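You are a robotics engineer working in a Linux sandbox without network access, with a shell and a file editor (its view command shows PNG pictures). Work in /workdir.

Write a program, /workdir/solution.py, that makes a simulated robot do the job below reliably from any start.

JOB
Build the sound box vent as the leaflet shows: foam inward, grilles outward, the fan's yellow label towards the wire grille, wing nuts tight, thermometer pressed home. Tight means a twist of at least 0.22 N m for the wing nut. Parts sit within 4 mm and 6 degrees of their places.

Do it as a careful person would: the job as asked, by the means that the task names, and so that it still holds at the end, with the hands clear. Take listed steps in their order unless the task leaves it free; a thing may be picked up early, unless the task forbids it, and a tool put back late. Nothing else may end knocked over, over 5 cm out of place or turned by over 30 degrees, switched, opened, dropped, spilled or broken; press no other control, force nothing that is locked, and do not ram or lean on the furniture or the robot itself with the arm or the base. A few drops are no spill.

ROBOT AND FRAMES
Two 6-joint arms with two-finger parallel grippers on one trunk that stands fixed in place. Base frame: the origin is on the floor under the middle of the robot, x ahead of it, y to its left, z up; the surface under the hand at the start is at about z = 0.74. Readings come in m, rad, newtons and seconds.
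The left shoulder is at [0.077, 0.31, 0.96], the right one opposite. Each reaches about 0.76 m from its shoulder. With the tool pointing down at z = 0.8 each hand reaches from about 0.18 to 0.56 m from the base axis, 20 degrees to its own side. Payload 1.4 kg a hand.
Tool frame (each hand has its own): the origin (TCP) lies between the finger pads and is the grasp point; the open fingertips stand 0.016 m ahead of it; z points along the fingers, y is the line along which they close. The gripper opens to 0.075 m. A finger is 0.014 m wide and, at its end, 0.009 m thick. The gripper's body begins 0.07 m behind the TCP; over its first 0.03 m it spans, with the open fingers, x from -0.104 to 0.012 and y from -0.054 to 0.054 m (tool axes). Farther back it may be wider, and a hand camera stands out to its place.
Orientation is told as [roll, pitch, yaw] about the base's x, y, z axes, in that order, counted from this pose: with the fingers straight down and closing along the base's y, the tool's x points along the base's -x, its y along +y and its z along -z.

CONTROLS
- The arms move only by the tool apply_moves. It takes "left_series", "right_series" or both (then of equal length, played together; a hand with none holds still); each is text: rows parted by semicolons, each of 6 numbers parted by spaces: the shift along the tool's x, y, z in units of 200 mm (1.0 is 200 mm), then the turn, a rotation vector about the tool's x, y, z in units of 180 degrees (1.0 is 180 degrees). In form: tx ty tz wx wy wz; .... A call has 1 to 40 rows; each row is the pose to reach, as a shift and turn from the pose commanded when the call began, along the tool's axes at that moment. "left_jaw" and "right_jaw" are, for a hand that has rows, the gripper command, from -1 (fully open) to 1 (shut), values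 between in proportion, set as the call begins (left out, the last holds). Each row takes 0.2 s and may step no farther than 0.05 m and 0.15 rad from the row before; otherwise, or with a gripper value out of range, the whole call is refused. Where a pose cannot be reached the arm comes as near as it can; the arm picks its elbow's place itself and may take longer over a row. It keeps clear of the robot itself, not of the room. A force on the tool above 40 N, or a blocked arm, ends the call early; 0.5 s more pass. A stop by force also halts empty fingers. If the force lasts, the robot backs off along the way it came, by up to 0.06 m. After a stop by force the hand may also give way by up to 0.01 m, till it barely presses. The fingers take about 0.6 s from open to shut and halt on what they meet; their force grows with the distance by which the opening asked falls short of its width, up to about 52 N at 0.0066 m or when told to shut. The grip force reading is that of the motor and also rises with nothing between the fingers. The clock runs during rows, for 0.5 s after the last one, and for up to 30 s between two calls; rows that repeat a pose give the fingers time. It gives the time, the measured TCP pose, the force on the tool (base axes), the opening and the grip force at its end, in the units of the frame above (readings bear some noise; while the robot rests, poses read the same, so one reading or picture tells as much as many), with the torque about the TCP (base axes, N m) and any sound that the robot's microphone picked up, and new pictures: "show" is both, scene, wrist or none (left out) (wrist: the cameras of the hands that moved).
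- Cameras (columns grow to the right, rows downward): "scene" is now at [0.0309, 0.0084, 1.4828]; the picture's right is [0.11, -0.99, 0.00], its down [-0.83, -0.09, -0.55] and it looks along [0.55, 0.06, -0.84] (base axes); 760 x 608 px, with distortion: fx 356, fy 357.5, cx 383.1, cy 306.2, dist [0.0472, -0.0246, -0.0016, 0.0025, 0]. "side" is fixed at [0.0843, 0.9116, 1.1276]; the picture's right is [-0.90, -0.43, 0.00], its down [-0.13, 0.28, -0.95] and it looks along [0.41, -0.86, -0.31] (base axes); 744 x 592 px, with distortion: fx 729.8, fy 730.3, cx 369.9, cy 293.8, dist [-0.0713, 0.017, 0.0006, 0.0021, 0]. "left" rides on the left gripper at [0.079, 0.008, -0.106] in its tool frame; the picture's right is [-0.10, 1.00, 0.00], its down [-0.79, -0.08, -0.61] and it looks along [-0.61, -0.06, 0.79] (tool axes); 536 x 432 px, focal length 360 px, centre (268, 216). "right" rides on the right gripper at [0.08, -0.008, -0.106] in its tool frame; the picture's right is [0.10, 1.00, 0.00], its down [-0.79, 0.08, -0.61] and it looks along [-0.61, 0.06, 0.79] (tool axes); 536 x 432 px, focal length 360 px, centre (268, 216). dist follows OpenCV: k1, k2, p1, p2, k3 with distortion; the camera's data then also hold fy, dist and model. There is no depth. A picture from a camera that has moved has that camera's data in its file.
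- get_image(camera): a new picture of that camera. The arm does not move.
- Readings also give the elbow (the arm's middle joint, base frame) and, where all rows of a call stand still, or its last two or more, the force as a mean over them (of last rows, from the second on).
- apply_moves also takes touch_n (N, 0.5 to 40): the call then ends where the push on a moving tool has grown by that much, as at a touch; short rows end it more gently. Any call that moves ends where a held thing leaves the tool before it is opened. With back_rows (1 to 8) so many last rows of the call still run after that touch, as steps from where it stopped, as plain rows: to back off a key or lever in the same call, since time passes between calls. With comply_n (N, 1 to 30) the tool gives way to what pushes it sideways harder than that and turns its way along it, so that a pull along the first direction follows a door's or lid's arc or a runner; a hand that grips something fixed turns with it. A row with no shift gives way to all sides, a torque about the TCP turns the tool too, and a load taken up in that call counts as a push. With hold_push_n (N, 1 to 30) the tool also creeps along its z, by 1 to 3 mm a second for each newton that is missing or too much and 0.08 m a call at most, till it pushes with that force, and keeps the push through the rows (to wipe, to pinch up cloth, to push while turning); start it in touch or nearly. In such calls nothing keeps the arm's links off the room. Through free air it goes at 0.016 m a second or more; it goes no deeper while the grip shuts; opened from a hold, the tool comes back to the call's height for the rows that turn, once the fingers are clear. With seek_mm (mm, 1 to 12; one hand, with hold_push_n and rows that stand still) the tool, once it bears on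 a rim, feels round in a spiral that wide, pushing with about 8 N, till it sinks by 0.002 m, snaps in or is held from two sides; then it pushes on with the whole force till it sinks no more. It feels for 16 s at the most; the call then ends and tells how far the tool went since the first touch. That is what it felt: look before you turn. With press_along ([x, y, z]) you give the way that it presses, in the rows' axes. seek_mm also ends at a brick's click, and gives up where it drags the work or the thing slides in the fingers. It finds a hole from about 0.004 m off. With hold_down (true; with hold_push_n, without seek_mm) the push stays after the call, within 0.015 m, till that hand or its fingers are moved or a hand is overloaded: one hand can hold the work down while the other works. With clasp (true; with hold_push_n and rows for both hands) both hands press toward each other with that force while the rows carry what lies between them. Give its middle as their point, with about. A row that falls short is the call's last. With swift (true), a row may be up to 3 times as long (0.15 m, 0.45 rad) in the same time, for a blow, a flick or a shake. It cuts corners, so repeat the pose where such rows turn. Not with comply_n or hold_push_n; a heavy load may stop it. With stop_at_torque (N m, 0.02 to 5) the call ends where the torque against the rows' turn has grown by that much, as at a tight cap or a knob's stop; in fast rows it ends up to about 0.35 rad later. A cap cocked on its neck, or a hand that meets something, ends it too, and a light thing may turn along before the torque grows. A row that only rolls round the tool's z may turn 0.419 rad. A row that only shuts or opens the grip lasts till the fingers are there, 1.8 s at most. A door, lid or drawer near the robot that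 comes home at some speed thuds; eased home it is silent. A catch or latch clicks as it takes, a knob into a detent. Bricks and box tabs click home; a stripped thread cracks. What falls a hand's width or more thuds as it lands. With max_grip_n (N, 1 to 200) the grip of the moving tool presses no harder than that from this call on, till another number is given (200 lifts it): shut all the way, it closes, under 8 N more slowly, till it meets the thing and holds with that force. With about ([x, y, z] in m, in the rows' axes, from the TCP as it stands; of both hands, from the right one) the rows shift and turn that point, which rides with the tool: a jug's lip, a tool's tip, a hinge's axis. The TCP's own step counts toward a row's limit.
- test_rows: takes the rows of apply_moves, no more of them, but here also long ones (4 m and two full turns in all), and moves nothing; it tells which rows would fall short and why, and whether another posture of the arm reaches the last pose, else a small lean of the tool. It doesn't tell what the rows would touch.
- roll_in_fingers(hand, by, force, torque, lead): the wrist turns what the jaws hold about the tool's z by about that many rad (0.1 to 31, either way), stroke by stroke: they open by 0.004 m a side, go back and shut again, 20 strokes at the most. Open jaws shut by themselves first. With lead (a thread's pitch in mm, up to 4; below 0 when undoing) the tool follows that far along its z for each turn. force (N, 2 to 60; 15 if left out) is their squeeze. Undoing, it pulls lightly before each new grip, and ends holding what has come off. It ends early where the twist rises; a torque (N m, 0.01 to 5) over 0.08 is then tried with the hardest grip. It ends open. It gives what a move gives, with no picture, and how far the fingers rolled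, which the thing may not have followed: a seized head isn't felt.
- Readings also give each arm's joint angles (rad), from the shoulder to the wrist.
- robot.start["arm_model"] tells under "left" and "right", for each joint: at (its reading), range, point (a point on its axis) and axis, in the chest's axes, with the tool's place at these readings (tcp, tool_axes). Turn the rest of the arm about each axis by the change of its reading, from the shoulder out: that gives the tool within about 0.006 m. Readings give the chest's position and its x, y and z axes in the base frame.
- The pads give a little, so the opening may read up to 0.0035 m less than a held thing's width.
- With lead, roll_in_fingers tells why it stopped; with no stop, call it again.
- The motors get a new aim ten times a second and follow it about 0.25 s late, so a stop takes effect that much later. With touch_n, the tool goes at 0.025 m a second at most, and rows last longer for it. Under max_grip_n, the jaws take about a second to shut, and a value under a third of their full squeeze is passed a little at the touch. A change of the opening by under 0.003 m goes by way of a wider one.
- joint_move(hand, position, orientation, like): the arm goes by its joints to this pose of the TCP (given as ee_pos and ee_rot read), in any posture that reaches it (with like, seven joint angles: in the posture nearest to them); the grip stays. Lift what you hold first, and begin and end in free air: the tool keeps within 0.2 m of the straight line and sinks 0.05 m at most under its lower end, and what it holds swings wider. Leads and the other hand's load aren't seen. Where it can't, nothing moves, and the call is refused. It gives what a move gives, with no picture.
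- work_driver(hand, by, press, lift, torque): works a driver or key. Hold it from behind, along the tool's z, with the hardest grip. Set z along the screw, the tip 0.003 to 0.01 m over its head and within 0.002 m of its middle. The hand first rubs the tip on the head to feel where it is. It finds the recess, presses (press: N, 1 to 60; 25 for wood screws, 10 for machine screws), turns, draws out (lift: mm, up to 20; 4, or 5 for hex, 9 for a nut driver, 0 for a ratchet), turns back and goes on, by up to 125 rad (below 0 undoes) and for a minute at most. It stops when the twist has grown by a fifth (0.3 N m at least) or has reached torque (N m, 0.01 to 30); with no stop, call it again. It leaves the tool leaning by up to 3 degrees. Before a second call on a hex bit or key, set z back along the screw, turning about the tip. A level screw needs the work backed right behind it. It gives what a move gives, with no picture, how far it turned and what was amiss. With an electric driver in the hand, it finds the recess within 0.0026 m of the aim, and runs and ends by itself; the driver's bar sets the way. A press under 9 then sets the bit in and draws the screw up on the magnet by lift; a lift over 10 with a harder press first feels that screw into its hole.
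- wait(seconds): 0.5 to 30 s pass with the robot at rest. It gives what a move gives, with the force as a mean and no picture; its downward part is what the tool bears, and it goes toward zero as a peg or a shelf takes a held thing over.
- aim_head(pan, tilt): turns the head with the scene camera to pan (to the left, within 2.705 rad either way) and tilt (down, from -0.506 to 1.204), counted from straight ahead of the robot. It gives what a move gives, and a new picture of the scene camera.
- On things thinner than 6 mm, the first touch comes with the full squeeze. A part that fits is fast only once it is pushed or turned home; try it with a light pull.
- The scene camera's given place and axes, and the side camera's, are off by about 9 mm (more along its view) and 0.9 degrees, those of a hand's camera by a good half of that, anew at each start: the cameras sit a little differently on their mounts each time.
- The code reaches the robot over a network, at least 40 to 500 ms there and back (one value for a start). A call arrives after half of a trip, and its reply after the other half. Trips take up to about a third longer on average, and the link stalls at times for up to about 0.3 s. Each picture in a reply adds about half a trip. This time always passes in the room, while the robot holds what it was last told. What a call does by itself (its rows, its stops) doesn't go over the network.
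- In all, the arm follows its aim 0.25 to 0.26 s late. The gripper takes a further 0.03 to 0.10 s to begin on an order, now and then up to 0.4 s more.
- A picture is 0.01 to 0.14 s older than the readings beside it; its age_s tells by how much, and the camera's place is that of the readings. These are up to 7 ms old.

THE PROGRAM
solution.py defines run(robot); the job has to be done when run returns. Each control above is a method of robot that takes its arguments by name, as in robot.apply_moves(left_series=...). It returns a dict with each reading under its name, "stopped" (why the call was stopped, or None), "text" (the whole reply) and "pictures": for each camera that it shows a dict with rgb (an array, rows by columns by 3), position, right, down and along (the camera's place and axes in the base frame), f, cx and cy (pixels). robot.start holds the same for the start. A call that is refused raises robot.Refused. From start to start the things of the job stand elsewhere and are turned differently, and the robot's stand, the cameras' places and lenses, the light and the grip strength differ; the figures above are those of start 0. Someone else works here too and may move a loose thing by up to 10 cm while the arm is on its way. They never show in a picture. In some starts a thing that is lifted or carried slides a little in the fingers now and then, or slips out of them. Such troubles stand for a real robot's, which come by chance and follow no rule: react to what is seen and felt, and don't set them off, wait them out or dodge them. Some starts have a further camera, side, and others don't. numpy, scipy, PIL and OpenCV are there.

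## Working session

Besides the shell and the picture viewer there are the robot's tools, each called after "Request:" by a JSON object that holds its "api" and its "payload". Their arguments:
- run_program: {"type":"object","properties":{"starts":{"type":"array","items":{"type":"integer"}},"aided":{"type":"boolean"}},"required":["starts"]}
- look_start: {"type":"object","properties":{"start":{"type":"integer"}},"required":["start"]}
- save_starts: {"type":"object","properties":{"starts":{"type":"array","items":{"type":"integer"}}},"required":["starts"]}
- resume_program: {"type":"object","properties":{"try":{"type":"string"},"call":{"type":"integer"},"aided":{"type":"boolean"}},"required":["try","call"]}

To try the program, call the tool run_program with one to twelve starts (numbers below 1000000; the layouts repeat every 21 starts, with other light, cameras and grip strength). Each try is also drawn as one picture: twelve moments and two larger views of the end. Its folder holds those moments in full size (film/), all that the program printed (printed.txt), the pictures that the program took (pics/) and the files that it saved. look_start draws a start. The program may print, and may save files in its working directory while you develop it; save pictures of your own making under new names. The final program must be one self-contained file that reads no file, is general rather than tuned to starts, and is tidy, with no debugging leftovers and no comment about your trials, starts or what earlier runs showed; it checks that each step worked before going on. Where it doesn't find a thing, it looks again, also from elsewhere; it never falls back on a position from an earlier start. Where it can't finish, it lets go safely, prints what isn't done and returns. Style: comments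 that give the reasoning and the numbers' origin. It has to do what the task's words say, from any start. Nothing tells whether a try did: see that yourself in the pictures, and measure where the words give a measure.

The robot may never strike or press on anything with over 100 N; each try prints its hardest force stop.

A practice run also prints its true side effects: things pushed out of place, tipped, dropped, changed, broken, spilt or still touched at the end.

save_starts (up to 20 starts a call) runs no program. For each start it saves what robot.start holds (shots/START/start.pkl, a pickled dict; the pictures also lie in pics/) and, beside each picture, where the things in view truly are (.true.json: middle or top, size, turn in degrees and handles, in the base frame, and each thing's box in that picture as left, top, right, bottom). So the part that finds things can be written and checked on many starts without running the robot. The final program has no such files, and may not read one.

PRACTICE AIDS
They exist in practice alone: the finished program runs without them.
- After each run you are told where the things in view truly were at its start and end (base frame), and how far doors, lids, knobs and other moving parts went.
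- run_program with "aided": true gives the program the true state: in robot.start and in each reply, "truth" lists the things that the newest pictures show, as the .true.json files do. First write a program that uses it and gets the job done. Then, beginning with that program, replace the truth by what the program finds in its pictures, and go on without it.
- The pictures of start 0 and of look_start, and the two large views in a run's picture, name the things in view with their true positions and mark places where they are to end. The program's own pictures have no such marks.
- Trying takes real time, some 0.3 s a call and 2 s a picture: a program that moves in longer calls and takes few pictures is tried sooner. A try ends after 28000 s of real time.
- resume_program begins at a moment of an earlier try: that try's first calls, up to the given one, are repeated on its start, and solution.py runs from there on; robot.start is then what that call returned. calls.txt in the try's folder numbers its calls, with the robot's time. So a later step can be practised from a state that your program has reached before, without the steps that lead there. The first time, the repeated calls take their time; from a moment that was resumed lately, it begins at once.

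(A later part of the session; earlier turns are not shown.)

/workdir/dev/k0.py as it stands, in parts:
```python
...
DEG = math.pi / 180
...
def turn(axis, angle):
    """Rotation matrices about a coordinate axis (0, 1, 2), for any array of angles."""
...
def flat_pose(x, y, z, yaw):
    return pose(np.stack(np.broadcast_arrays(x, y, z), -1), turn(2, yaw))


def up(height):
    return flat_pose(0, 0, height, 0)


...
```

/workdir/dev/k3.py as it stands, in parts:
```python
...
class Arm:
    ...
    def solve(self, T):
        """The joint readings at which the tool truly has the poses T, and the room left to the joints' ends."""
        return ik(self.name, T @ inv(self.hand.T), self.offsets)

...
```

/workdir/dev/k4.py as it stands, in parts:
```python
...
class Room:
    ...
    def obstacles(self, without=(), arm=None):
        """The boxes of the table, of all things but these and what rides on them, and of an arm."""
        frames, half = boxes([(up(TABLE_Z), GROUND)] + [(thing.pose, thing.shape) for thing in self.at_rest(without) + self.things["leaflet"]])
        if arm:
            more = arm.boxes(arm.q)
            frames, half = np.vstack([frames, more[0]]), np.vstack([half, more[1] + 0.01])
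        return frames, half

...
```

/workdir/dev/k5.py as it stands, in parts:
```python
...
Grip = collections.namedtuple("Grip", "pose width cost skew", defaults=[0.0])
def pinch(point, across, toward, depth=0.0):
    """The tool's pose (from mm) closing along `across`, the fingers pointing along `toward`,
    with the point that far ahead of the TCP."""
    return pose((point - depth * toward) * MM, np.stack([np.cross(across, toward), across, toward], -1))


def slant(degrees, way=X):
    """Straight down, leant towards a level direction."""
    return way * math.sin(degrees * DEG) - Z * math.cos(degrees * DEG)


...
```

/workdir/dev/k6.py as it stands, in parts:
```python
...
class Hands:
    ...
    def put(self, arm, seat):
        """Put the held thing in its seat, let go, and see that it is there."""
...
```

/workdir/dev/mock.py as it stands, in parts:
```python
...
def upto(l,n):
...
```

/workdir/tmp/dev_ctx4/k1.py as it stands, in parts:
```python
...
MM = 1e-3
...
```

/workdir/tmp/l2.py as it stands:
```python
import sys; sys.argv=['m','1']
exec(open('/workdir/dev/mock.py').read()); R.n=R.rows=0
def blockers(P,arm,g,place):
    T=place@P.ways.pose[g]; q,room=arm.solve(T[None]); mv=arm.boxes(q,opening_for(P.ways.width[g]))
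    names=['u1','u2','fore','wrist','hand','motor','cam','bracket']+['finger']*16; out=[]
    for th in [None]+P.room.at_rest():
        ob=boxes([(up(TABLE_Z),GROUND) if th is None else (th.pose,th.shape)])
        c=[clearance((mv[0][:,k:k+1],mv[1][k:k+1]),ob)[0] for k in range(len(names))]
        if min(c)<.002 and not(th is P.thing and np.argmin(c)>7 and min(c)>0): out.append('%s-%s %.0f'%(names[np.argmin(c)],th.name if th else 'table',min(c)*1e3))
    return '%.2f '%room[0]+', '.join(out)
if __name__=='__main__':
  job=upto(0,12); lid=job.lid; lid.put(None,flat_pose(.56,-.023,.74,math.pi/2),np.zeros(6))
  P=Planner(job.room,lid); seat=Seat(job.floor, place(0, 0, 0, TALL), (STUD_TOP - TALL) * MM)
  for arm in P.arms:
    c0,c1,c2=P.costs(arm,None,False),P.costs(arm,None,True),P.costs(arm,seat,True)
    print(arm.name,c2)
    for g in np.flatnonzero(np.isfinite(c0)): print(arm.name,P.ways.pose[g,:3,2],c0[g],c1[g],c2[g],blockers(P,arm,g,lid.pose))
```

```bash
cd /workdir; export OMP_NUM_THREADS=1; cat > tmp/l3.py <<'E'
exec(open('/workdir/tmp/l2.py').read().split("if __name__")[0])
job=upto(6,12); lid=job.lid; around=job.room.obstacles([lid]); rnd=np.random.default_rng(0)
for x,y in((.707,.044),(.691,-.003)):
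  place_=flat_pose(x,y,.74,-math.pi/2)
  for RO,TI,OF in((39,40,0),(39,60,30),(48,60,30),(56,60,30)):
    G=[];W=[];par=[]
    for _ in range(6000):
        roll=rnd.uniform(.6,1)*RO*rnd.choice([-1,1]); tilt=rnd.uniform(-TI,TI); off=OF*rnd.choice([-1,1]); flip=rnd.choice([-1,1])
        Rr=turn(0,roll*DEG); width=20.4*Rr[1,1]+19*abs(Rr[2,1]); tips=np.array([-7.5+off,0,10])-np.sign(roll)*(10.2*Y-width/2*Rr@Y)
        G.append(pinch(tips,flip*Rr@Y,Rr@slant(tilt),15)); W.append(width*MM); par.append((roll,tilt,off))
    G=np.array(G); W=np.array(W)
    for arm in list(job.arms.values())[:1]:
        q,room=arm.solve(place_@G); room=np.minimum(room,arm.solve(up(.03)@place_@G)[1]); k=np.argsort(-room)[:1]
        P=types.SimpleNamespace(ways=Grip(G,W,0),room=job.room,thing=lid); lid.put(None,place_,np.zeros(6))
        print(x,y,RO,TI,OF,np.round(par[k[0]]),q[k[0]]/DEG,room[k[0]],blockers(P,arm,k[0],place_))
E
python tmp/l3.py | grep -v plan; python - <<'E'
import cv2
ims=[cv2.imread(f'/workdir/shots/{l}/pics/000_side.png') for l in (6,12)]
cv2.imwrite('/workdir/tmp/a.png',cv2.resize(cv2.hconcat([i[:560,:700] for i in ims if i is not None]),None,fx=.8,fy=.8))
E
```

```text
0.707 0.044 39 40 0 [39. 37.  0.] [-17.99  75.51  47.46  10.29 -24.43 -74.69] 0.08461877296819842 0.08 finger-table -4, finger-lid -11
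0.707 0.044 39 60 30 [ 39.  37. -30.] [-14.91  72.74  53.21   8.1  -27.11 -77.01] 0.11706628342195291 0.12 finger-table -4, finger-lid -11
0.707 0.044 48 60 30 [ 48.  34. -30.] [-16.46  68.68  67.27  -9.36 -21.55 -78.2 ] 0.21694249887965067 0.22 finger-table -5, finger-lid -12
0.707 0.044 56 60 30 [ 56.  39. -30.] [-15.28  68.99  74.97 -24.91 -26.15 -80.5 ] 0.28350386149385676 0.28 finger-table -6, finger-lid -11
0.691 -0.003 39 40 0 [39. 40.  0.] [-22.05  75.57  48.72   6.64 -24.35 -71.32] 0.09132344312865759 0.09 finger-table -4, finger-lid -11
0.691 -0.003 39 60 30 [ 38.  42. -30.] [-18.51  72.93  54.24   4.87 -29.08 -73.43] 0.1234146460828589 0.12 finger-table -4, finger-lid -11
0.691 -0.003 48 60 30 [ 48.  44. -30.] [-18.7   69.85  67.99 -14.22 -28.66 -75.84] 0.2228047768553123 0.22 finger-table -5, finger-lid -13
0.691 -0.003 56 60 30 [ 56.  40. -30.] [-20.54  69.03  75.57 -26.92 -22.04 -77.76] 0.2890464316872161 0.29 finger-table -6, fore-floor -0, finger-lid -11
```

```bash
cd /workdir; ls; wc -l dev/*.py; cat mk.sh; cat mockall.sh
```

```text
dev
mk.sh
mockall.sh
pics
runs
shots
solution.py
start0
tmp
    64 dev/base.py
    14 dev/crop.py
    14 dev/e1.py
     9 dev/e10.py
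     2 dev/e11.py
    23 dev/e2.py
    20 dev/e3.py
    33 dev/e4.py
    27 dev/e5.py
    12 dev/e6.py
    23 dev/e7.py
    30 dev/e8.py
    37 dev/e9.py
     4 dev/ed.py
     2 dev/join.py
   140 dev/k0.py
   512 dev/k1.py
    66 dev/k2.py
   268 dev/k3.py
   198 dev/k4.py
   232 dev/k5.py
   470 dev/k6.py
   144 dev/k7.py
    77 dev/lib.py
    88 dev/mock.py
    16 dev/mont.py
    11 dev/see.py
     5 dev/truth.py
    50 dev/xbot.py
    68 dev/xlog.py
  2659 total
#!/bin/bash
# mk.sh LAST [try call]
cd /workdir; cat dev/k[0-9].py dev/xlog.py > solution.py
echo "LAST = ${1:-99}" >> solution.py
if [ -n "$2" ]; then echo "RESUME = ('$2', $3)" >> solution.py; else echo "RESUME = None" >> solution.py; fi
python -c "import ast;ast.parse(open('solution.py').read())"
#!/bin/bash
# mockall.sh verbose layouts...
cd /workdir; export OMP_NUM_THREADS=1 OPENBLAS_NUM_THREADS=1; V=$1; shift
printf '%s\n' "$@" | xargs -P2 -I{} sh -c "python dev/mock.py $V {} > tmp/mock_{}.txt 2>&1"
for l in "$@"; do tail -1 tmp/mock_$l.txt | cut -c1-330; done
```

```bash
cd /workdir; cat dev/k5.py dev/k6.py
```

```text
# ---------------------------------------------------------------------------------------------
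# Choosing grips, hands and places to regrip.

X, Y, Z = np.eye(3)
# The corners of a fingertip, in the tool's axes (mm).
TIP = np.array([[8.3, 0, 15.6], [-4.2, 0, 15.6], [-11.1, 0, 9.3]])
Grip = collections.namedtuple("Grip", "pose width cost skew", defaults=[0.0])


def pinch(point, across, toward, depth=0.0):
    """The tool's pose (from mm) closing along `across`, the fingers pointing along `toward`,
    with the point that far ahead of the TCP."""
    return pose((point - depth * toward) * MM, np.stack([np.cross(across, toward), across, toward], -1))


def slant(degrees, way=X):
    """Straight down, leant towards a level direction."""
    return way * math.sin(degrees * DEG) - Z * math.cos(degrees * DEG)


def tip_pinch(across, tilt):
    """A pinch of a small thing that stands on its origin, the fingertips 1.5 mm above its base."""
    T = pinch(np.zeros(3), across, slant(tilt, np.cross(Z, across)))
    tips = carry(T, TIP * MM)
    return pose(-tips[:2].mean(0) * [1, 1, 0] + (1.5 * MM - tips[:, 2].min()) * Z) @ T


def heading(degrees):
    return turn(2, degrees * DEG) @ X


@functools.cache
def grips(kind, dragging=False):
    """The ways to hold a thing, in its own axes, as arrays. The cost says how little a way is liked."""
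    low, high = SHAPES[kind].corners.min(0) / MM, SHAPES[kind].corners.max(0) / MM
    ways = []
    for flip, tilt in itertools.product((1, -1), range(-80, 81, 8)):
        lean = (tilt / 45) ** 2
        if kind in SEATS:
            # By an edge, deep enough for the whole pad (it ends 10 mm behind the TCP): the top, or else an end or the foot.
            y, width, end = (low[1] + high[1]) / 2, high[1] - low[1], high[0] - 11
            for x in range(-96, 97, 12) if kind == "wall" else (-end, 0, end):
                ways.append((pinch(np.array([x, y, high[2] - 12]), flip * Y, slant(tilt)), width, lean + abs(x) / (150 if kind == "wall" else 80)))
            if abs(tilt) <= 48 and tilt % 16 == 0:
                for x, z, a in [(side * end, z, -90 * side) for side in (1, -1) for z in (15, 45)] + [(0, 12, 180)]:
                    ways.append((pinch(np.array([x, y, z]), flip * Y, slant(a + tilt)), width, lean + 1))
        if abs(tilt) > 40:
            continue
        if kind == "baffle":
            # Across its width, which is the only way when it lies flat.
            for z, side in itertools.product((45, 74), (-88, 0, 88)):
                ways.append((pinch(z * Z, flip * X, slant(side + tilt, Y), 8), 60, 1.5))
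        if kind == "floor":
            # By the web between a wall's slot and the board's edge.
            ways += [(pinch(y * Y + 9 * Z, flip * Y, slant(tilt)), 22.1, lean) for y in (-74, 74)]
        if kind == "lid" and not dragging:
            ways.append((pinch(np.array([-3, 0, 28]), flip * Y, slant(tilt)), 20.4, lean))
        if kind == "lid" and dragging:
            # Leaning across the handle, one fingertip at its foot and the other over its far edge.
            for roll in range(-39, 40, 3):
                R = turn(0, roll * DEG)
                width = 20.4 * R[1, 1] + 19 * abs(R[2, 1])
                tips = np.array([-3, 0, 10]) - np.sign(roll) * (10.2 * Y - width / 2 * R @ Y)
                ways.append((pinch(tips, flip * R @ Y, R @ slant(tilt), 15), width, 3 * lean + abs(roll) / 15))
        if kind == "buffer":
            ways += [(tip_pinch(flip * heading(a), tilt), 22, lean) for a in range(0, 180, 20)]
        if kind == "nut":
            # By the hub, the wings standing out between the fingers.
            ways.append((tip_pinch(flip * Y, tilt), 14, 3 * lean))
        if kind == "thermometer":
            for a in range(0, 180, 30):
                across = flip * heading(a)
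                for side, depth in itertools.product((0, 88, 180, -88), (4, 11)):
                    ways.append((pinch(5.6 * Z, across, slant(side + tilt, np.cross(Z, across)), depth), 39.5, lean / 4 + depth / 20))
                # Or the dial between face and back, the fingertips stopping short of the stem.
                if tilt % 16 == 0:
                    ways += [(pinch(5.6 * Z + 13 * across, face * Z, -turn(2, tilt * DEG) @ across, 9), 11.3, 1) for face in (1, -1)]
    poses, widths, costs = map(np.array, zip(*ways))
    return Grip(poses, widths * MM, costs)


class Seat:
    """A place for a thing: a pose on a parent; how deep the thing sinks in after its first touch; how far
    aside (along its y) it comes down; and how far (rad) the hand must be able to turn it there."""

    def __init__(self, parent, T, depth=0.0, aside=0.0, twist=0.0, cost=0.0):
        self.parent, self.T, self.depth, self.aside, self.twist, self.cost = parent, T, depth, aside, twist, cost

    @property
    def pose(self):
        return self.parent.pose @ self.T


def opening_for(width, skew=0.0):
    return np.minimum(width + 0.014 + 0.04 * np.abs(np.sin(skew)), OPENING)


def skewed(T, angle):
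    """Poses turned on the spot about the vertical."""
    return pose(T[..., :3, 3], turn(2, angle) @ T[..., :3, :3])


def hover(shape, T, obstacles):
    """How far a thing must rise from T to be 12 mm above whatever stands within 20 mm of it."""
    heights = np.arange(0.012, 0.2, 0.004)
    room = clearance(boxes([(up(heights) @ T, shape)]), obstacles, 0.02)
    return next((h for k, h in enumerate(heights) if (room[k:] >= np.minimum(0.02, 0.0115 + heights[k:] - h)).all()), 0.2)


def rise(thing, T, tool):
    """How far the tool must rise for its fingertips to be 15 mm above the thing at T (the floor's studs aside)."""
    corners = thing.shape.corners[:8 if thing.name == "floor" else None]
    return np.maximum(carry(T, corners)[..., 2].max(-1)[..., None] + 0.031 - tool[..., 2, 3], 0.02)


def strain(room):
    """The cost of a posture by the room (rad) it leaves to the joints' ends, which corrections will need."""
    safe = np.maximum(room, 0.01)
    return np.where(room > 0.01, (0.035 / safe) ** 2 + 0.02 / safe, np.inf)


class Planner:
    """Finds the hand, the grip and the stops on the way that bring a thing to one of its goals."""

    def __init__(self, room, thing, holder=None, dragging=False, variety=0.0):
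        self.room, self.thing, self.holder, self.dragging = room, thing, holder, dragging
        self.arms, self.around = list(room.rig.arms.values()), room.obstacles([thing])
        ways = grips(thing.name, dragging)
        ways = ways.pose, ways.width, ways.cost + variety * room.world.random.uniform(size=len(ways.cost))
        if holder:
            ways = (np.concatenate([[v], rest]) for v, rest in zip((inv(thing.pose) @ holder.pose, holder.width, 0), ways))
        self.ways, self.skews = Grip(*ways), {}

    def grip(self, number, arm=None):
        return Grip(*(v[number] for v in self.ways[:3]), self.skews[arm][number] if arm in self.skews else 0.0)

    def costs(self, arm, seat, exact):
        """The cost of each grip at a seat (None: where the thing is), by reach and (exact) by clearance.
        A thing that stands free may be taken askew, since the closing pads turn it square."""
        if seat or self.thing.parent or self.thing.name in BOARDS + ("buffer",):
            return self.square_costs(arm, seat, exact)
        angles = np.array([0, 12, -12, 24, -24, 36, -36][:3 if self.thing.name == "thermometer" else None]) * DEG
        cost = np.array([self.square_costs(arm, None, exact, a) + 5 * abs(a) + 0.7 * bool(a) for a in angles])
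        self.skews[arm] = angles[cost.argmin(0)]
        return cost.min(0)

    def square_costs(self, arm, seat, exact, skew=0.0):
        thing, ways = self.thing, self.ways
        present = (np.arange(len(ways.cost)) == 0) & bool(self.holder)
        if self.holder and not seat:
            return np.where(present & (arm is self.holder), 0, np.inf)
        place = seat.pose if seat else thing.pose
        tools = skewed(place @ ways.pose, skew)
        lift = rise(thing, place, tools)
        (low, room), (high, more) = arm.solve(tools), arm.solve(up(lift) @ tools)
        room, fine = np.minimum(room, more), 0.0
        if exact and not self.dragging:
            # Clear of all around it: a must on the way down to a seat, and welcome on the way up.
            top, more = arm.solve(up(np.maximum(lift, hover(thing.shape, place, self.around))) @ tools)
            high = np.where(more[:, None] > 0.01, top, high)
            room, fine = (np.minimum(room, more), 0.0) if seat else (room, 2.0 * (more <= 0.01))
        if seat and seat.twist:
            turned = place @ pose(R=turn(2, np.linspace(0, seat.twist, 7)))[:, None] @ ways.pose
            room = np.minimum(room, arm.solve(turned)[1].min(0))
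        cost = np.where((tools[:, 2, 2] < 0.1) & ~(present & (arm is not self.holder)), strain(room) + fine, np.inf)
        ok = np.flatnonzero(np.isfinite(cost))
        if exact and len(ok):
            opening = opening_for(ways.width[ok], skew)
            spare = np.min([clearance(arm.boxes(q[ok], opening), self.around, 0.02) for q in (low, (low + high) / 2, high)], 0)
            if not self.dragging:
                own = clearance(arm.boxes(low[ok], opening), boxes([(place, thing.shape)]), 0.02)
                spare = np.where((own > 0.002 * bool(skew)) | present[ok], spare, -1)
            if skew:
                swung = clearance(boxes([(np.vstack([[place], tools[ok] @ inv(ways.pose[ok])]) + up(0.006) - up(0), thing.shape)]), self.around)
                spare = np.where(swung[1:] > min(swung[0] - 0.004, 0.002), spare, -1)
            cost[ok] += np.where(spare > 0, 0.003 / (np.abs(spare) + 0.001), np.inf)
        return cost

    def leg(self, goals, rests=()):
        """The first leg (arm, grip, seat) of the cheapest way, putting the thing down on the rests to regrip
        where need be. Clearance, which takes long, is reckoned only for the places that the best way uses."""
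        seats = [None, *goals, *rests]
        fees = np.array([np.inf] + [seat.cost for seat in seats[1:]])
        # Until it is reckoned, clearance is taken to cost as much as a gap of 2 mm.
        cost = np.array([[self.costs(arm, seat, False) + 1 for seat in seats] for arm in self.arms])
        checked = set()
        while True:
            to_go = np.where(np.arange(len(seats)) <= len(goals), 0, np.inf)
            for _ in range(3):
                arriving = cost + (to_go + fees)[:, None]
                total = cost + (arriving.min(1) + self.ways.cost + 2)[:, None]
                to_go = np.minimum(to_go, total.min((0, 2)))
            if np.isinf(total[:, 0]).all():
                return None
            legs, at = [], 0
            while not 0 < at <= len(goals):
                a, g = np.unravel_index(total[:, at].argmin(), total[:, at].shape)
                legs.append((a, g, at, at := arriving[a, :, g].argmin()))
            unchecked = {(a, p) for a, _, *ends in legs for p in ends} - checked
            if not unchecked:
                a, g, _, p = legs[0]
                say("  plan", self.thing.name, [(self.arms[a].name, self.ways.pose[g, :3, 3] * 1e3, self.ways.pose[g, :3, 2], p) for a, g, _, p in legs], total[:, 0].min(), len(checked), self.grip(g, self.arms[a]).skew / DEG)
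                return self.arms[a], self.grip(g, self.arms[a]), seats[p]
            for a, p in unchecked:
                cost[a, p] = self.costs(self.arms[a], seats[p], True)
            checked |= unchecked

    def meeting(self, goals):
        """A hand-over on the way to a goal: the giver and its grip, the taker and its grip, and the thing's pose in the air."""
        arms, ways, random = self.arms, self.ways, self.room.world.random
        first = np.array([self.costs(arm, None, True) for arm in arms]) + ways.cost
        last = np.min([[self.costs(arm, seat, True) for arm in arms] for seat in goals], 0) + ways.cost
        pairs = []
        for a, g in np.argwhere(first < np.sort(first.ravel())[min(60, first.size - 1)]):
            h = np.flatnonzero(np.isfinite(last[1 - a]))
            giving = boxes(arms[a].parts(ways.pose[g], opening_for(ways.width[g])))
            spare = np.min([clearance(boxes(arms[1 - a].parts(ways.pose[h] @ up(-back), opening_for(ways.width[h]))), giving, 0.02)
                            for back in (0, 0.02)], 0)
            pairs += [(first[a, g] + last[1 - a, k] + 0.01 / s, a, g, k) for k, s in zip(h, spare) if s > 0.003]
        airs = pose(random.uniform([0.27, -0.15, 0.9], [0.45, 0.15, 1.1], (6000, 3)), Rotation.random(6000, random).as_matrix())
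        for _, a, g, h in sorted(pairs)[:40]:
            (q, room), (p, more) = [arm.solve(airs @ ways.pose[k] @ up(np.array([[0], [-0.06]]))) for arm, k in ((arms[a], g), (arms[1 - a], h))]
            room = np.minimum(room, more).min(0)
            for k in np.argsort(-room)[:12]:
                giving, taking = arms[a].boxes(q[:1, k], ways.width[g]), arms[1 - a].boxes(p[:, k], opening_for(ways.width[h]))
                if room[k] > 0.15 and min(clearance(both, self.around).min() for both in (giving, taking)) > 0.03 \
                        and (clearance(taking, (giving[0][0], giving[1])) > [0.002, 0.025]).all():
                    say("  meeting", arms[a].name, ways.pose[g, :3, 1:3].T, ways.pose[h, :3, 1:3].T, airs[k, :3, 3] * 1e3, room[k], q[0, k] / DEG, p[0, k] / DEG)
                    return arms[a], self.grip(g, arms[a]), arms[1 - a], self.grip(h), airs[k]
        return None


# ---------------------------------------------------------------------------------------------
# Looking, picking and putting.

# The middle of what a hand's camera sees below its fingertips, as a direction in the tool's axes.
GAZE = np.array([-0.41, 0, 0.91])
# How a thing may sit in the fingers, in the tool's axes: the pads fix all but a slide and a turn on them.
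SLIDE = np.array([1 * MM, 0.15 * MM, 1 * MM, 0.3 * DEG, 1.5 * DEG, 0.3 * DEG])
# Half the length of the part of a panel that goes into its slot.
HALF_TAB = dict(baffle=0.018, filter=0.018, louvre=0.018, grille=0.018, fan=0.04, wall=0.06)
TRIES = 7


def park_pose(hand):
    return tool_pose([0.25, 0.48 * SIDE[hand], 1.02], -0.1, 0.5 * SIDE[hand])


class Hands:
    def __init__(self, robot):
        self.rig = Rig(robot)
        self.room, self.world, self.arms = Room(self.rig), self.rig.world, self.rig.arms

    def other(self, arm):
        return next(a for a in self.arms.values() if a is not arm)

    def drive(self, arm, goal):
        arm.follow(arm.route(goal, self.room.obstacles([arm.held], self.other(arm))), jaw=arm.jaw)

    def park(self, arm):
        goal = ik(arm.name, park_pose(arm.name))[0]
        if np.abs(arm.q - goal).max() > 0.1:
            self.drive(arm, goal)

    def travel(self, arm, T):
        self.park(self.other(arm))
        goal, room = arm.solve(T)
        if room < -0.03:
            raise Trouble("out of reach")
        self.drive(arm, goal)

    def view(self, arm, point, distance, along=-Z, variety=0.0):
< truncated lines 275-439 >
...(thing.pose, foot) - carry(seat.pose, foot))[2]

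        def press(*poses):
            arm.glide(*poses, step=0.003, touching=True)
            say("   down", above() * 1e3, gap(seat.pose, thing.pose)[:3] * 1e3, gap(seat.pose, thing.pose)[3:] / DEG, arm.force)

        height = hover(thing.shape, seat.pose, self.room.obstacles([thing])) + 0.003 * bool(half)
        self.travel(arm, tool(height, y=seat.aside))
        if self.sight_held(arm).share < 0.33 and not eye:
            raise Trouble("the place does not show")
        if eye:
            arm.glide(tool(height))
            self.view(eye, carry(seat.pose, foot) + [0, 0.13 * SIDE[eye.name] * (thing.name == "lid"), seat.depth], 0.27, [0, -SIDE[eye.name], -0.8])
            self.sight_held(arm, eye)
        for h in np.arange(height, seat.depth + 0.02, -0.03):
            arm.home_in(tool(h, y=seat.aside), 0.0015, carry(inv(arm.pose) @ thing.pose, foot), 2)
            if above() > h + 0.008:
                raise Trouble(f"the {thing.name} is held up on its way down")
        if not seat.depth:
            arm.home_in(tool(0.007), 0.002, carry(inv(arm.pose) @ thing.pose, foot), 2)
            return press(tool(-0.003))
        for attempt in range(4 if half else 7):
            # What the cameras tell is off by up to a millimetre, so later tries are strewn about it.
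            x, y = self.world.random.normal(size=2) * 0.0007 * (attempt > 1) - [0.003 * bool(half), 0]
            arm.glide(tool(seat.depth + 0.008, x, y))
            if attempt % 2 or not attempt and height > seat.depth + 0.02:
                self.sight_held(arm, eye)
            # The joints keep their aim best once they all run downwards, so the aim is checked just above the rim.
            for again in range(3):
                if again:
                    arm.glide(tool(seat.depth + 0.008, x, y))
                arm.glide(T := tool(seat.depth + 0.003, x, y))
                say("   aim", miss(T) * 1e3, gap(T, arm.pose)[3:] / DEG)
                if np.linalg.norm(miss(T)[:2]) + 0.16 * abs(gap(T, arm.pose)[5]) * (thing.name == "lid") < 0.0009 + 0.0008 * bool(half):
                    break
            press(tool(seat.depth - 0.0055, x, y))
            if half:
                # The wrist gives about 2 mm for each newton, so against friction a sweep of 9 mm moves the corner
                # by some 3 mm. It drops in, slides to the slot's end, and the rest of the tab follows.
                if above() > seat.depth - 0.0045:
                    press(*[tool(seat.depth - 0.0055, y=sweep) for sweep in (0.009, -0.009, 0)])
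                press(tool(seat.depth - 0.006, 0.009), tool(-0.004, 0.007, lean=0))
                press(tool(-0.005, 0, lean=0))
            elif above() < seat.depth - 0.003:
                press(up(-0.004 - above()) @ arm.pose)
            self.touched(seat.parent)
            if above() < 0.0038:
                return
            arm.relax()
            arm.lift(seat.depth + 0.006 - above(), learn=False)
        raise Trouble(f"the {thing.name} does not go home")

    def put(self, arm, seat):
        """Put the held thing in its seat, let go, and see that it is there."""
        thing = arm.held
        self.lower(arm, seat, self.other(arm) if thing.name in ("lid", "thermometer") and seat.depth else None)
        self.let_go(arm, seat.parent, SEATED)
        if seat.depth:
            thing.put(seat.parent, seat.T, spread(1, 2, 1, 1))
        else:
            thing.put(None, pose([*thing.pose[:2, 3], seat.pose[2, 3]], seat.pose[:3, :3]), np.zeros(6))
            thing.loosen(spread(2, 0.3, 0.3, 4), True)
        self.sight(arm, thing)
        say("   lies", gap(seat.pose, thing.pose)[:3] * 1e3, gap(seat.pose, thing.pose)[3:] / DEG)
        tell(self, thing)  # DEV
        if seat.depth:
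            if not sits(thing, seat.pose, spread(4, 3.5 + 20 * (thing.name == "thermometer"), 6, 6)):
                raise Trouble(f"the {thing.name} does not sit right")
            thing.put(seat.parent, seat.T, SEATED)

    def hand_over(self, giver, taker, grip, air):
        thing = giver.held
        self.travel(giver, air @ inv(thing.pose) @ giver.pose)
        self.sight_held(giver)
        taker.jaw = opening_for(grip.width)
        self.drive(taker, taker.solve(thing.pose @ grip.pose @ up(-0.06))[0])
        for back in (0.03, 0.015):
            picture = self.glance(taker)
            share = fit(self.world, picture, giver.fingers + [thing], 0.3, tries=150)
            say("   met", share)
            snap(self, picture, thing)  # DEV
            if share < 0.3:
                raise Trouble("the hands do not find each other")
            taker.home_in(thing.pose @ grip.pose @ up(-back), 0.002, tries=2)
        taker.home_in(thing.pose @ grip.pose, 0.0012, tries=3)
        self.close(taker, thing, grip)
        giver.held = None
        giver.set_jaw(opening_for(giver.width))
        giver.glide(giver.pose @ up(-0.05))

    def overview(self):
        for arm in self.arms.values():
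            self.park(arm)
        return self.rig.picture("scene")

    def examine(self, thing, point, seats, attempt):
        """Look for a thing near a point from close by. A fair match has to show again in a second view."""
        earlier = None
        for look in range(3):
            arm = self.arms["left" if point[1] > 0 else "right"]
            # A standing panel is seen aslant, so that its face shows.
            face = thing.pose[:3, 1] * (thing.name in SEATS and abs(thing.pose[2, 1]) < 0.3)
            along = face * np.sign(face @ (point - arm_root(arm.name))) - Z
            self.view(arm, point, min(0.19 + thing.shape.radius, 0.32) + 0.05 * (attempt > 0 and not look), along, 0.15 * bool(attempt + look))
            picture, saved = self.glance(arm, thing), self.world.save()
            merit = self.room.find(picture, thing, point, seats, askew=attempt > 0)
            snap(self, picture, thing)  # DEV
            if merit < 0.4:
                self.world.restore(saved)
                return False
            point = middle(thing)
            plain = picture.inside(picture.project(point), 30) and (
                thing.name != "fan" or abs(unit(point - picture.camera.pose[:3, 3]) @ thing.pose[:3, 1]) > 0.3)
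            if plain and (merit > 1.5 or earlier is not None and sits(thing, earlier, spread(8, 6, 15, 15))):
                tell(self, thing)  # DEV
                return True
            earlier = thing.pose
        return False

    def locate(self, thing, seats=()):
        """Find a thing anew: where it was last; else where the head thinks it sees it; else all over the table."""
        last, tried = middle(thing), []
        spots = self.room.on_table(patch(last, 1.2, 0.2), 0.0)
        spots = sorted((spot for spot in spots if spot[0] < 0.8 and abs(spot[1]) < 0.7), key=lambda spot: np.linalg.norm(spot - last[:2]))
        points = [last, None, last, None, None] + [np.append(spot, TABLE_Z + 0.03) for spot in spots[1:]]
        for attempt, point in enumerate(points):
            if point is None:
                if self.room.find(self.overview(), thing, None, seats, tried) < 0.3:
                    continue
                point = middle(thing)
            with contextlib.suppress(Trouble):
                if self.examine(thing, point, seats, attempt):
                    thing.sure = True
                    return
            tried.append(point)
            thing.put(None, NOWHERE, np.zeros(6))
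        thing.put(None, pose(last), np.zeros(6))
        raise Trouble(f"the {thing.name} cannot be found")

    def review(self):
        """See with the head whether someone has moved a board."""
        picture = self.overview()
        for board in (self.room.things[kind][0] for kind in BOARDS):
            if not board.parent:
                saved, before = self.world.save(), board.pose
                merit = self.room.find(picture, board, middle(board))
                if merit < 0.8 or np.linalg.norm(middle(board) - carry(before, board.shape.centre)) < 0.015:
                    self.world.restore(saved)

    def recover(self):
        """After trouble: open a hand that has lost its load, and lift both hands clear. Returns the hand that still holds."""
        for arm in self.arms.values():
            if arm.held and arm.width < arm.held_width - 0.004:
                x, y = middle(arm.held)[:2]
                arm.held.put(None, flat_pose(x, y, self.room.ground(np.array([[x, y]]), arm.held)[0], yaw_of(arm.held.pose)), np.zeros(6))
                arm.held = None
            if not arm.held and arm.jaw == 0:
                arm.set_jaw(opening_for(max(arm.width, 0.02)))
            if arm.pose[2, 3] < 0.93:
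                arm.lift(0.04, learn=False)
        return next((arm for arm in self.arms.values() if arm.held), None)

    def bring(self, thing, goals, finish=None):
        """Bring a thing to one of the goals, whatever regrips, searches and new tries that takes."""
        holder, troubles = None, 0
        for _ in range(2 * TRIES):
            try:
                if not holder and not thing.sure:
                    self.locate(thing, goals)
                    for seat in goals:
                        if thing.parent is seat.parent and np.allclose(thing.T, seat.T):
                            return seat
                planner = Planner(self.room, thing, holder, variety=min(troubles, 3))
                leg = planner.leg(goals) or planner.leg(goals, self.rests(thing))
                if leg:
                    arm, grip, seat = leg
                    if not holder:
                        self.pick(arm, thing, grip)
                    if seat in goals:
                        (finish or self.put)(arm, seat)
                        return seat
                    self.put(arm, seat)
                    holder = None
                    continue
                meeting = planner.meeting(goals)
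                if not meeting:
                    troubles += 2
                    raise Trouble("no way to bring the " + thing.name)
                giver, grip, taker, other_grip, air = meeting
                if not holder:
                    self.pick(giver, thing, grip)
                self.hand_over(giver, taker, other_grip, air)
                holder = taker
            except Trouble as trouble:
                say("  TROUBLE", trouble, self.rig.robot.n)
                troubles += 1
                if troubles >= TRIES:
                    raise
                with contextlib.suppress(Trouble):
                    self.recover()
                    if troubles % 2 == 0 or "place" in str(trouble):
                        self.review()
                holder, thing.sure = next((arm for arm in self.arms.values() if arm.held), None), False
        raise Trouble(f"the {thing.name} could not be put in its place")

    def rests(self, thing):
        """Places where a thing can be put down to be gripped anew: slots, where a panel stands safest, and level free spots."""
        room, kind, around = self.room, thing.name, self.room.obstacles([thing])
        if kind == "lid":
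            return []
        seats = [Seat(board, T, TAB * MM) for board, T in room.slots(kind)] if kind in SEATS else []
        spares = clearance(boxes([(np.array([up(0.011) @ seat.pose for seat in seats]).reshape(-1, 4, 4), thing.shape)]), around)
        seats = [seat for seat, spare in zip(seats, spares) if spare > 0.0015]
        spots = room.on_table(patch(np.array([0.42, 0]), 0.7, 0.025), 0.06)
        far = np.min([np.linalg.norm(spots - arm_root(hand)[:2], axis=1) for hand in SIDE], 0)
        spots, far = spots[far < 0.54], far[far < 0.54]
        levels = room.ground(spots, thing)
        on_floor = np.abs(levels - room.things["floor"][0].pose[2, 3]) < 0.005
        on_floor &= np.abs(spots - room.things["floor"][0].pose[:2, 3]).max(1) < 0.17
        ways = attitudes(kind, 0)
        ways = ways[:1] + [way for way in ways[1:] if kind in SEATS and abs(way[2, 0]) > 0.9 and thing.pose[2, 2] < 0.5]
        for way in ways:
            poses = sweep([way], spots, np.arange(0, 360, 360 if kind == "buffer" else 20) * DEG).reshape(len(spots), -1, 4, 4)
            poses[..., 2, 3] += levels[:, None]
            # All that it stands on must be level for 25 mm around, and nothing may stand within 25 mm of it.
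            corners = carry(way, thing.shape.corners)
            reach = np.linalg.norm(corners[corners[:, 2] < 0.005, :2], axis=1).max() + 0.025
            level = np.all([np.abs(room.ground(spots + reach * heading(a)[:2], thing) - levels) < 0.002 for a in range(0, 360, 45)], 0)
            free = clearance(boxes([(up(0.025) @ poses.reshape(-1, 4, 4), thing.shape)]), around).reshape(len(spots), -1) > 0.024
            free &= (level & ~on_floor)[:, None]
            # Spots 8 cm apart are enough to choose from: the roomy ones, at an easy reach.
            rank = 1 + free.mean(1) + 10 * clearance(boxes([(up(0.07) @ poses[:, 0], thing.shape)]), around, 0.07) - 4 * np.abs(far - 0.36)
            rank *= free.any(1)
            while rank.max() > 0:
                k = rank.argmax()
                seats += [Seat(room.table, inv(room.table.pose) @ T, cost=1.5) for T in poses[k, free[k]]]
                rank[np.linalg.norm(spots - spots[k], axis=1) < 0.08] = 0
        return seats

    def drag(self, thing, x, ys, force=200):
        """Slide a board towards the robot, to the nearest free place from x on, and square it to the base."""
        start, around = thing.pose, self.room.obstacles([thing])
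        around = around[0][1:], around[1][1:]
        spare = min(0.008, clearance(boxes([(start[None], thing.shape)]), around)[0] - 0.001)
        goals = []
        for x, y in itertools.product(np.arange(x, start[0, 3] - 0.01, 0.01), ys):
            T = flat_pose(x, y, start[2, 3], math.copysign(math.pi / 2, yaw_of(start)))
            way = start @ nudge(np.linspace(0, 1, 12)[:, None] * gap(start, T))
            if clearance(boxes([(way, thing.shape)]), around).min() > spare:
                goals.append(Seat(self.room.table, inv(self.room.table.pose) @ T, cost=40 * x + 10 * abs(y - ys[0])))
        say("  plan drag", start[:2, 3] * 1e3, spare, len(goals), [goal.pose[:2, 3] * 1e3 for goal in goals[:2]])
        leg = goals and Planner(self.room, thing, dragging=True).leg(goals)
        if not leg:
            raise Trouble(f"the {thing.name} cannot be drawn nearer")
        arm, grip, goal = leg
        self.take(arm, thing, grip, force)
        for _ in range(2):
            arm.glide(goal.pose @ inv(thing.pose) @ arm.pose, learn=False)
        self.let_go(arm, None, np.zeros(6))
        thing.put(None, flat_pose(*thing.pose[:2, 3], start[2, 3], yaw_of(thing.pose)), spread(3, 0.3, 0.05, 2))
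        self.view(arm, thing.pose[:3, 3], 0.3)
        self.sight(arm, thing)
        thing.sure = True
        tell(self, thing)  # DEV
```

```bash
cd /workdir; sed -n 36,215p dev/k6.py
```

```text
        self.park(self.other(arm))
        goal, room = arm.solve(T)
        if room < -0.03:
            raise Trouble("out of reach")
        self.drive(arm, goal)

    def view(self, arm, point, distance, along=-Z, variety=0.0):
        """Bring an empty hand's camera about that far from a point, looking as nearly as it can along a direction."""
        other, random, count = self.other(arm), self.world.random, 2000
        if not other.held:
            self.park(other)
        far = distance * np.where(np.arange(count) % 3, random.uniform(0.7, 1.3, count), random.uniform(1.3, 2.2, count))
        R = tool_pose(np.zeros(3), random.uniform(-45, 25, count) * DEG, random.uniform(-180, 180, count) * DEG)[:, :3, :3]
        eye = point - R @ GAZE * far[:, None]
        q, room = arm.solve(pose(eye - R @ arm.camera.read[:3, 3], R))
        cost = 2 * np.abs(far / distance - 1) - 2 * R @ GAZE @ unit(along) + 0.3 * np.linalg.norm((q - arm.q) * LEVER, axis=1)
        cost += 0.1 * np.abs(q[:, 5]) + variety * random.normal(size=count)
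        ok = np.flatnonzero(room > 0.05)
        ok = ok[np.argsort(cost[ok])][:400]
        own = arm.links + arm.fingers + [arm.hand, arm.camera]
        for k in ok[clearance(arm.boxes(q[ok], OPENING), self.room.obstacles(arm=other)) > 0.03]:
            if self.world.cast(eye[k], (point - eye[k])[None], own)[0][0] > 1 - 0.05 / far[k]:
                arm.jaw = OPENING
                return self.drive(arm, q[k])
        raise Trouble("no view")

    def glance(self, arm, without=None):
        """Take a picture with a hand's camera, and correct the belief by its fingers and the things at rest."""
        picture = self.rig.picture(arm.name)
        fingers = fit(self.world, picture, arm.fingers, 0.1, tries=12)
        T = arm.pose  # DEV
        things, saved = self.room.at_rest([without, arm.held, self.other(arm).held]), self.world.save()
        picture.share = fit(self.world, picture, things, 0.33, tries=150)
        if picture.share < 0.5:
            # The hand may be farther off than reckoned; a wider search counts only if it finds clearly more.
            first, least = self.world.save(), max(picture.share + 0.04, 0.38)
            self.world.restore(saved)
            arm.hand.loosen(2 * PLAY)
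            share = fit(self.world, picture, things, least, tries=200)
            say("   loosened after", picture.share, share)
            if share > least:
                picture.share = share
            else:
                self.world.restore(first)
        say("   glance", arm.name, fingers, picture.share, gap(T, arm.pose)[:3] * 1e3, gap(T, arm.pose)[3:] / DEG)
        snap(self, picture)  # DEV
        return picture

    def confirm(self, picture, thing, node, sigma, level=False):
        """Match one thing anew, allowing its node that much change, or else four times as much. True if it is there."""
        saved, before, results, mirrors = self.world.save(), thing.pose, [], CHROME in thing.shape.material
        for scale in (1, 4):
            node.loosen(scale * sigma, level)
            share = fit(self.world, picture, [thing], tries=32 * scale)
            _, seen, suited = likeness(picture, thing.shape, thing.pose[None], backdrop(self.world, picture, thing, thing.pose[None]))
            say("   confirm", thing.name, scale, share, seen[0], suited[0], gap(before, thing.pose)[:3] * 1e3, gap(before, thing.pose)[3:] / DEG)
            snap(self, picture, thing)  # DEV
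            if share > 0.55 and suited[0] > 0.75:
                return True
            if share > 0.3 and suited[0] > 0.65 - 0.25 * mirrors:
                results.append((share + suited[0] - 0.02 * scale, self.world.save()))
            self.world.restore(saved)
        if results:
            self.world.restore(max(results, key=lambda result: result[0])[1])
        return bool(results)

    def sight(self, arm, thing):
        """Check that a thing is where it is believed to be."""
        picture = self.glance(arm, thing if thing.name not in ("floor", "lid") else None)
        sigma = spread(1, 0.3, 0.5, 1) if thing.parent else spread(3, 0.3, 0.3, 3)
        if not self.confirm(picture, thing, thing, sigma, True):
            raise Trouble(f"the {thing.name} is not where it was")

    def sight_held(self, arm, eye=None):
        """Measure how the held thing sits in the fingers."""
        picture, thing = self.glance(eye or arm), arm.held
        if thing.name == "thermometer" and not arm.measured:
            # The pads do not square a disc: it may sit some 20 degrees off any way.
            sigma, T = spread(2, 2, 9, 9), thing.pose
            guesses = T @ pose(thing.shape.centre + 0.015 * Z) @ nudge(self.world.random.normal(size=(3000, 6)) * sigma * [1, 1, 1, 1.3, 1.3, 0])
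            merit = hunt(self.world, picture, thing, guesses @ pose(-thing.shape.centre - 0.015 * Z), sigma / 2, 6)
            say("   in hand", merit, *self.world.note, gap(T, thing.pose)[:3] * 1e3, gap(T, thing.pose)[3:] / DEG)
            arm.grasp.put(arm.hand, np.eye(4), spread(1.5, 1.5, 3, 3))
            thing.hang(arm.grasp, np.zeros(6))
            arm.measured = True
        if not self.confirm(picture, thing, arm.grasp, SLIDE):
            raise Trouble(f"the {thing.name} does not show in the fingers")
        return picture

    def roomiest(self, arm, thing, width, tool):
        """The opening that leaves the fingers most room, towards the thing and towards its neighbours."""
        if thing.name == "floor":
            return width + 0.009  # One finger goes into a slot.
        openings = np.minimum(width + np.array([0.01, 0.014, 0.019, 0.025]), OPENING)
        around = self.room.obstacles([thing])
        room = np.min([clearance(arm.boxes(arm.solve(up(np.full(4, h)) @ tool)[0], openings), around) for h in (0.008, 0.02)], 0)
        return openings[np.argmax(np.minimum(room + 0.004, (openings - width) / 2) - 0.01 * openings)]

    def take(self, arm, thing, grip, force=200):
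        """Come down on a thing and close the fingers on it."""
        def aim(height):
            return up(height) @ skewed(thing.pose @ grip.pose, grip.skew)

        height = rise(thing, thing.pose, aim(0))[0]
        arm.jaw = self.roomiest(arm, thing, opening_for(grip.width, grip.skew) - 0.014, aim(0))
        self.travel(arm, aim(height))
        before = thing.pose
        self.sight(arm, thing)
        if np.linalg.norm(gap(before, thing.pose)[:3]) > 0.006:
            arm.glide(aim(height))
            self.sight(arm, thing)
        arm.home_in(aim(height - 0.008), 0.002, tries=2)
        arm.glide(aim(0.002))
        if np.linalg.norm(gap(arm.pose, aim(0))[:3]) > 0.011:
            raise Trouble(f"the hand is held up on its way to the {thing.name}")
        arm.home_in(aim(0), 0.0015, tries=2)
        if grip.skew:
            thing.put(None, aim(0) @ inv(grip.pose), np.zeros(6))
        self.close(arm, thing, grip, force)

    def close(self, arm, thing, grip, force=200):
        d = gap(grip.pose, inv(thing.pose) @ arm.pose)
        arm.set_jaw(0, max_grip_n=force)
        say("   width", arm.width, grip.width, "grip off", d[:3] * 1e3, d[3:] / DEG)
        # A disc on a panel's face, 3 mm thick, may or may not be between the pads.
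        if not -0.0055 < arm.width - grip.width < 0.003:
            raise Trouble(f"the fingers did not get the {thing.name}")
        # The pads square the thing up and centre it; its slide and turn on them stay as they were.
        self.touched(thing.parent)
        arm.grasp.put(arm.hand, np.eye(4), SLIDE + abs(grip.skew) * np.array([0.005, 0.002, 0.005, 0.15, 0.15, 0.15]))
        thing.put(arm.grasp, inv(grip.pose @ nudge(d * [1, 0, 1, 0, 1, 0])), np.zeros(6))
        arm.held, arm.held_width, arm.measured = thing, arm.width, False

    def touched(self, thing):
        """The board under a thing that was handled may have shifted a little."""
        if thing and thing.line[-1].name in STANDS:
            thing.line[-1].loosen(spread(1, 0, 0, 0.3), True)

    def pick(self, arm, thing, grip):
        self.take(arm, thing, grip)
        arm.lift(hover(thing.shape, thing.pose, self.room.obstacles([thing])))

    def let_go(self, arm, parent, sigma):
        thing = arm.held
        arm.relax()
        arm.set_jaw(self.roomiest(arm, thing, arm.width, arm.pose))
        thing.hang(parent, sigma)
        self.touched(parent)
        arm.held = None
        arm.lift(rise(thing, thing.pose, arm.pose)[0])

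    def lower(self, arm, seat, eye=None):
        """Carry the held thing over a seat and bring it home there; `eye` is the hand that watches."""
        thing, half = arm.held, HALF_TAB.get(arm.held.name, 0) * bool(seat.depth)
        # A tab goes in by one corner, the other 4.5 mm higher: then only its thickness has to meet the slot.
        side, cock, grip = 1, 0.00225 / (half or np.inf), inv(thing.pose) @ arm.pose
        if half:
            # It is the corner nearer to the fingers, unless the joints' ends say otherwise.
            room = arm.solve(up(np.array([[0], [0.1]])) @ seat.pose @ pose(R=turn(1, np.array([cock, -cock]))) @ grip)[1].min(0)
            side = (1, -1)[np.argmax(np.minimum(room, 0.05) + 0.1 * grip[0, 3] * np.array([1, -1]))]
        foot = thing.shape.corners[:, 2].min() * Z + side * half * X

        def tool(height, x=-0.003 * bool(half), y=0.0, lean=cock):
            moved = pose(foot + [side * x, y, 0], turn(1, side * lean)) @ pose(-foot)
            return up(height) @ seat.pose @ moved @ inv(thing.pose) @ arm.pose

        def miss(T):
            """How far the thing's foot is from where it would be with the tool at T."""
            return carry(thing.pose, foot) - carry(T @ inv(arm.pose) @ thing.pose, foot)

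        def above():
            return (carry(thing.pose, foot) - carry(seat.pose, foot))[2]

        def press(*poses):
            arm.glide(*poses, step=0.003, touching=True)
            say("   down", above() * 1e3, gap(seat.pose, thing.pose)[:3] * 1e3, gap(seat.pose, thing.pose)[3:] / DEG, arm.force)

        height = hover(thing.shape, seat.pose, self.room.obstacles([thing])) + 0.003 * bool(half)
        self.travel(arm, tool(height, y=seat.aside))
        if self.sight_held(arm).share < 0.33 and not eye:
```

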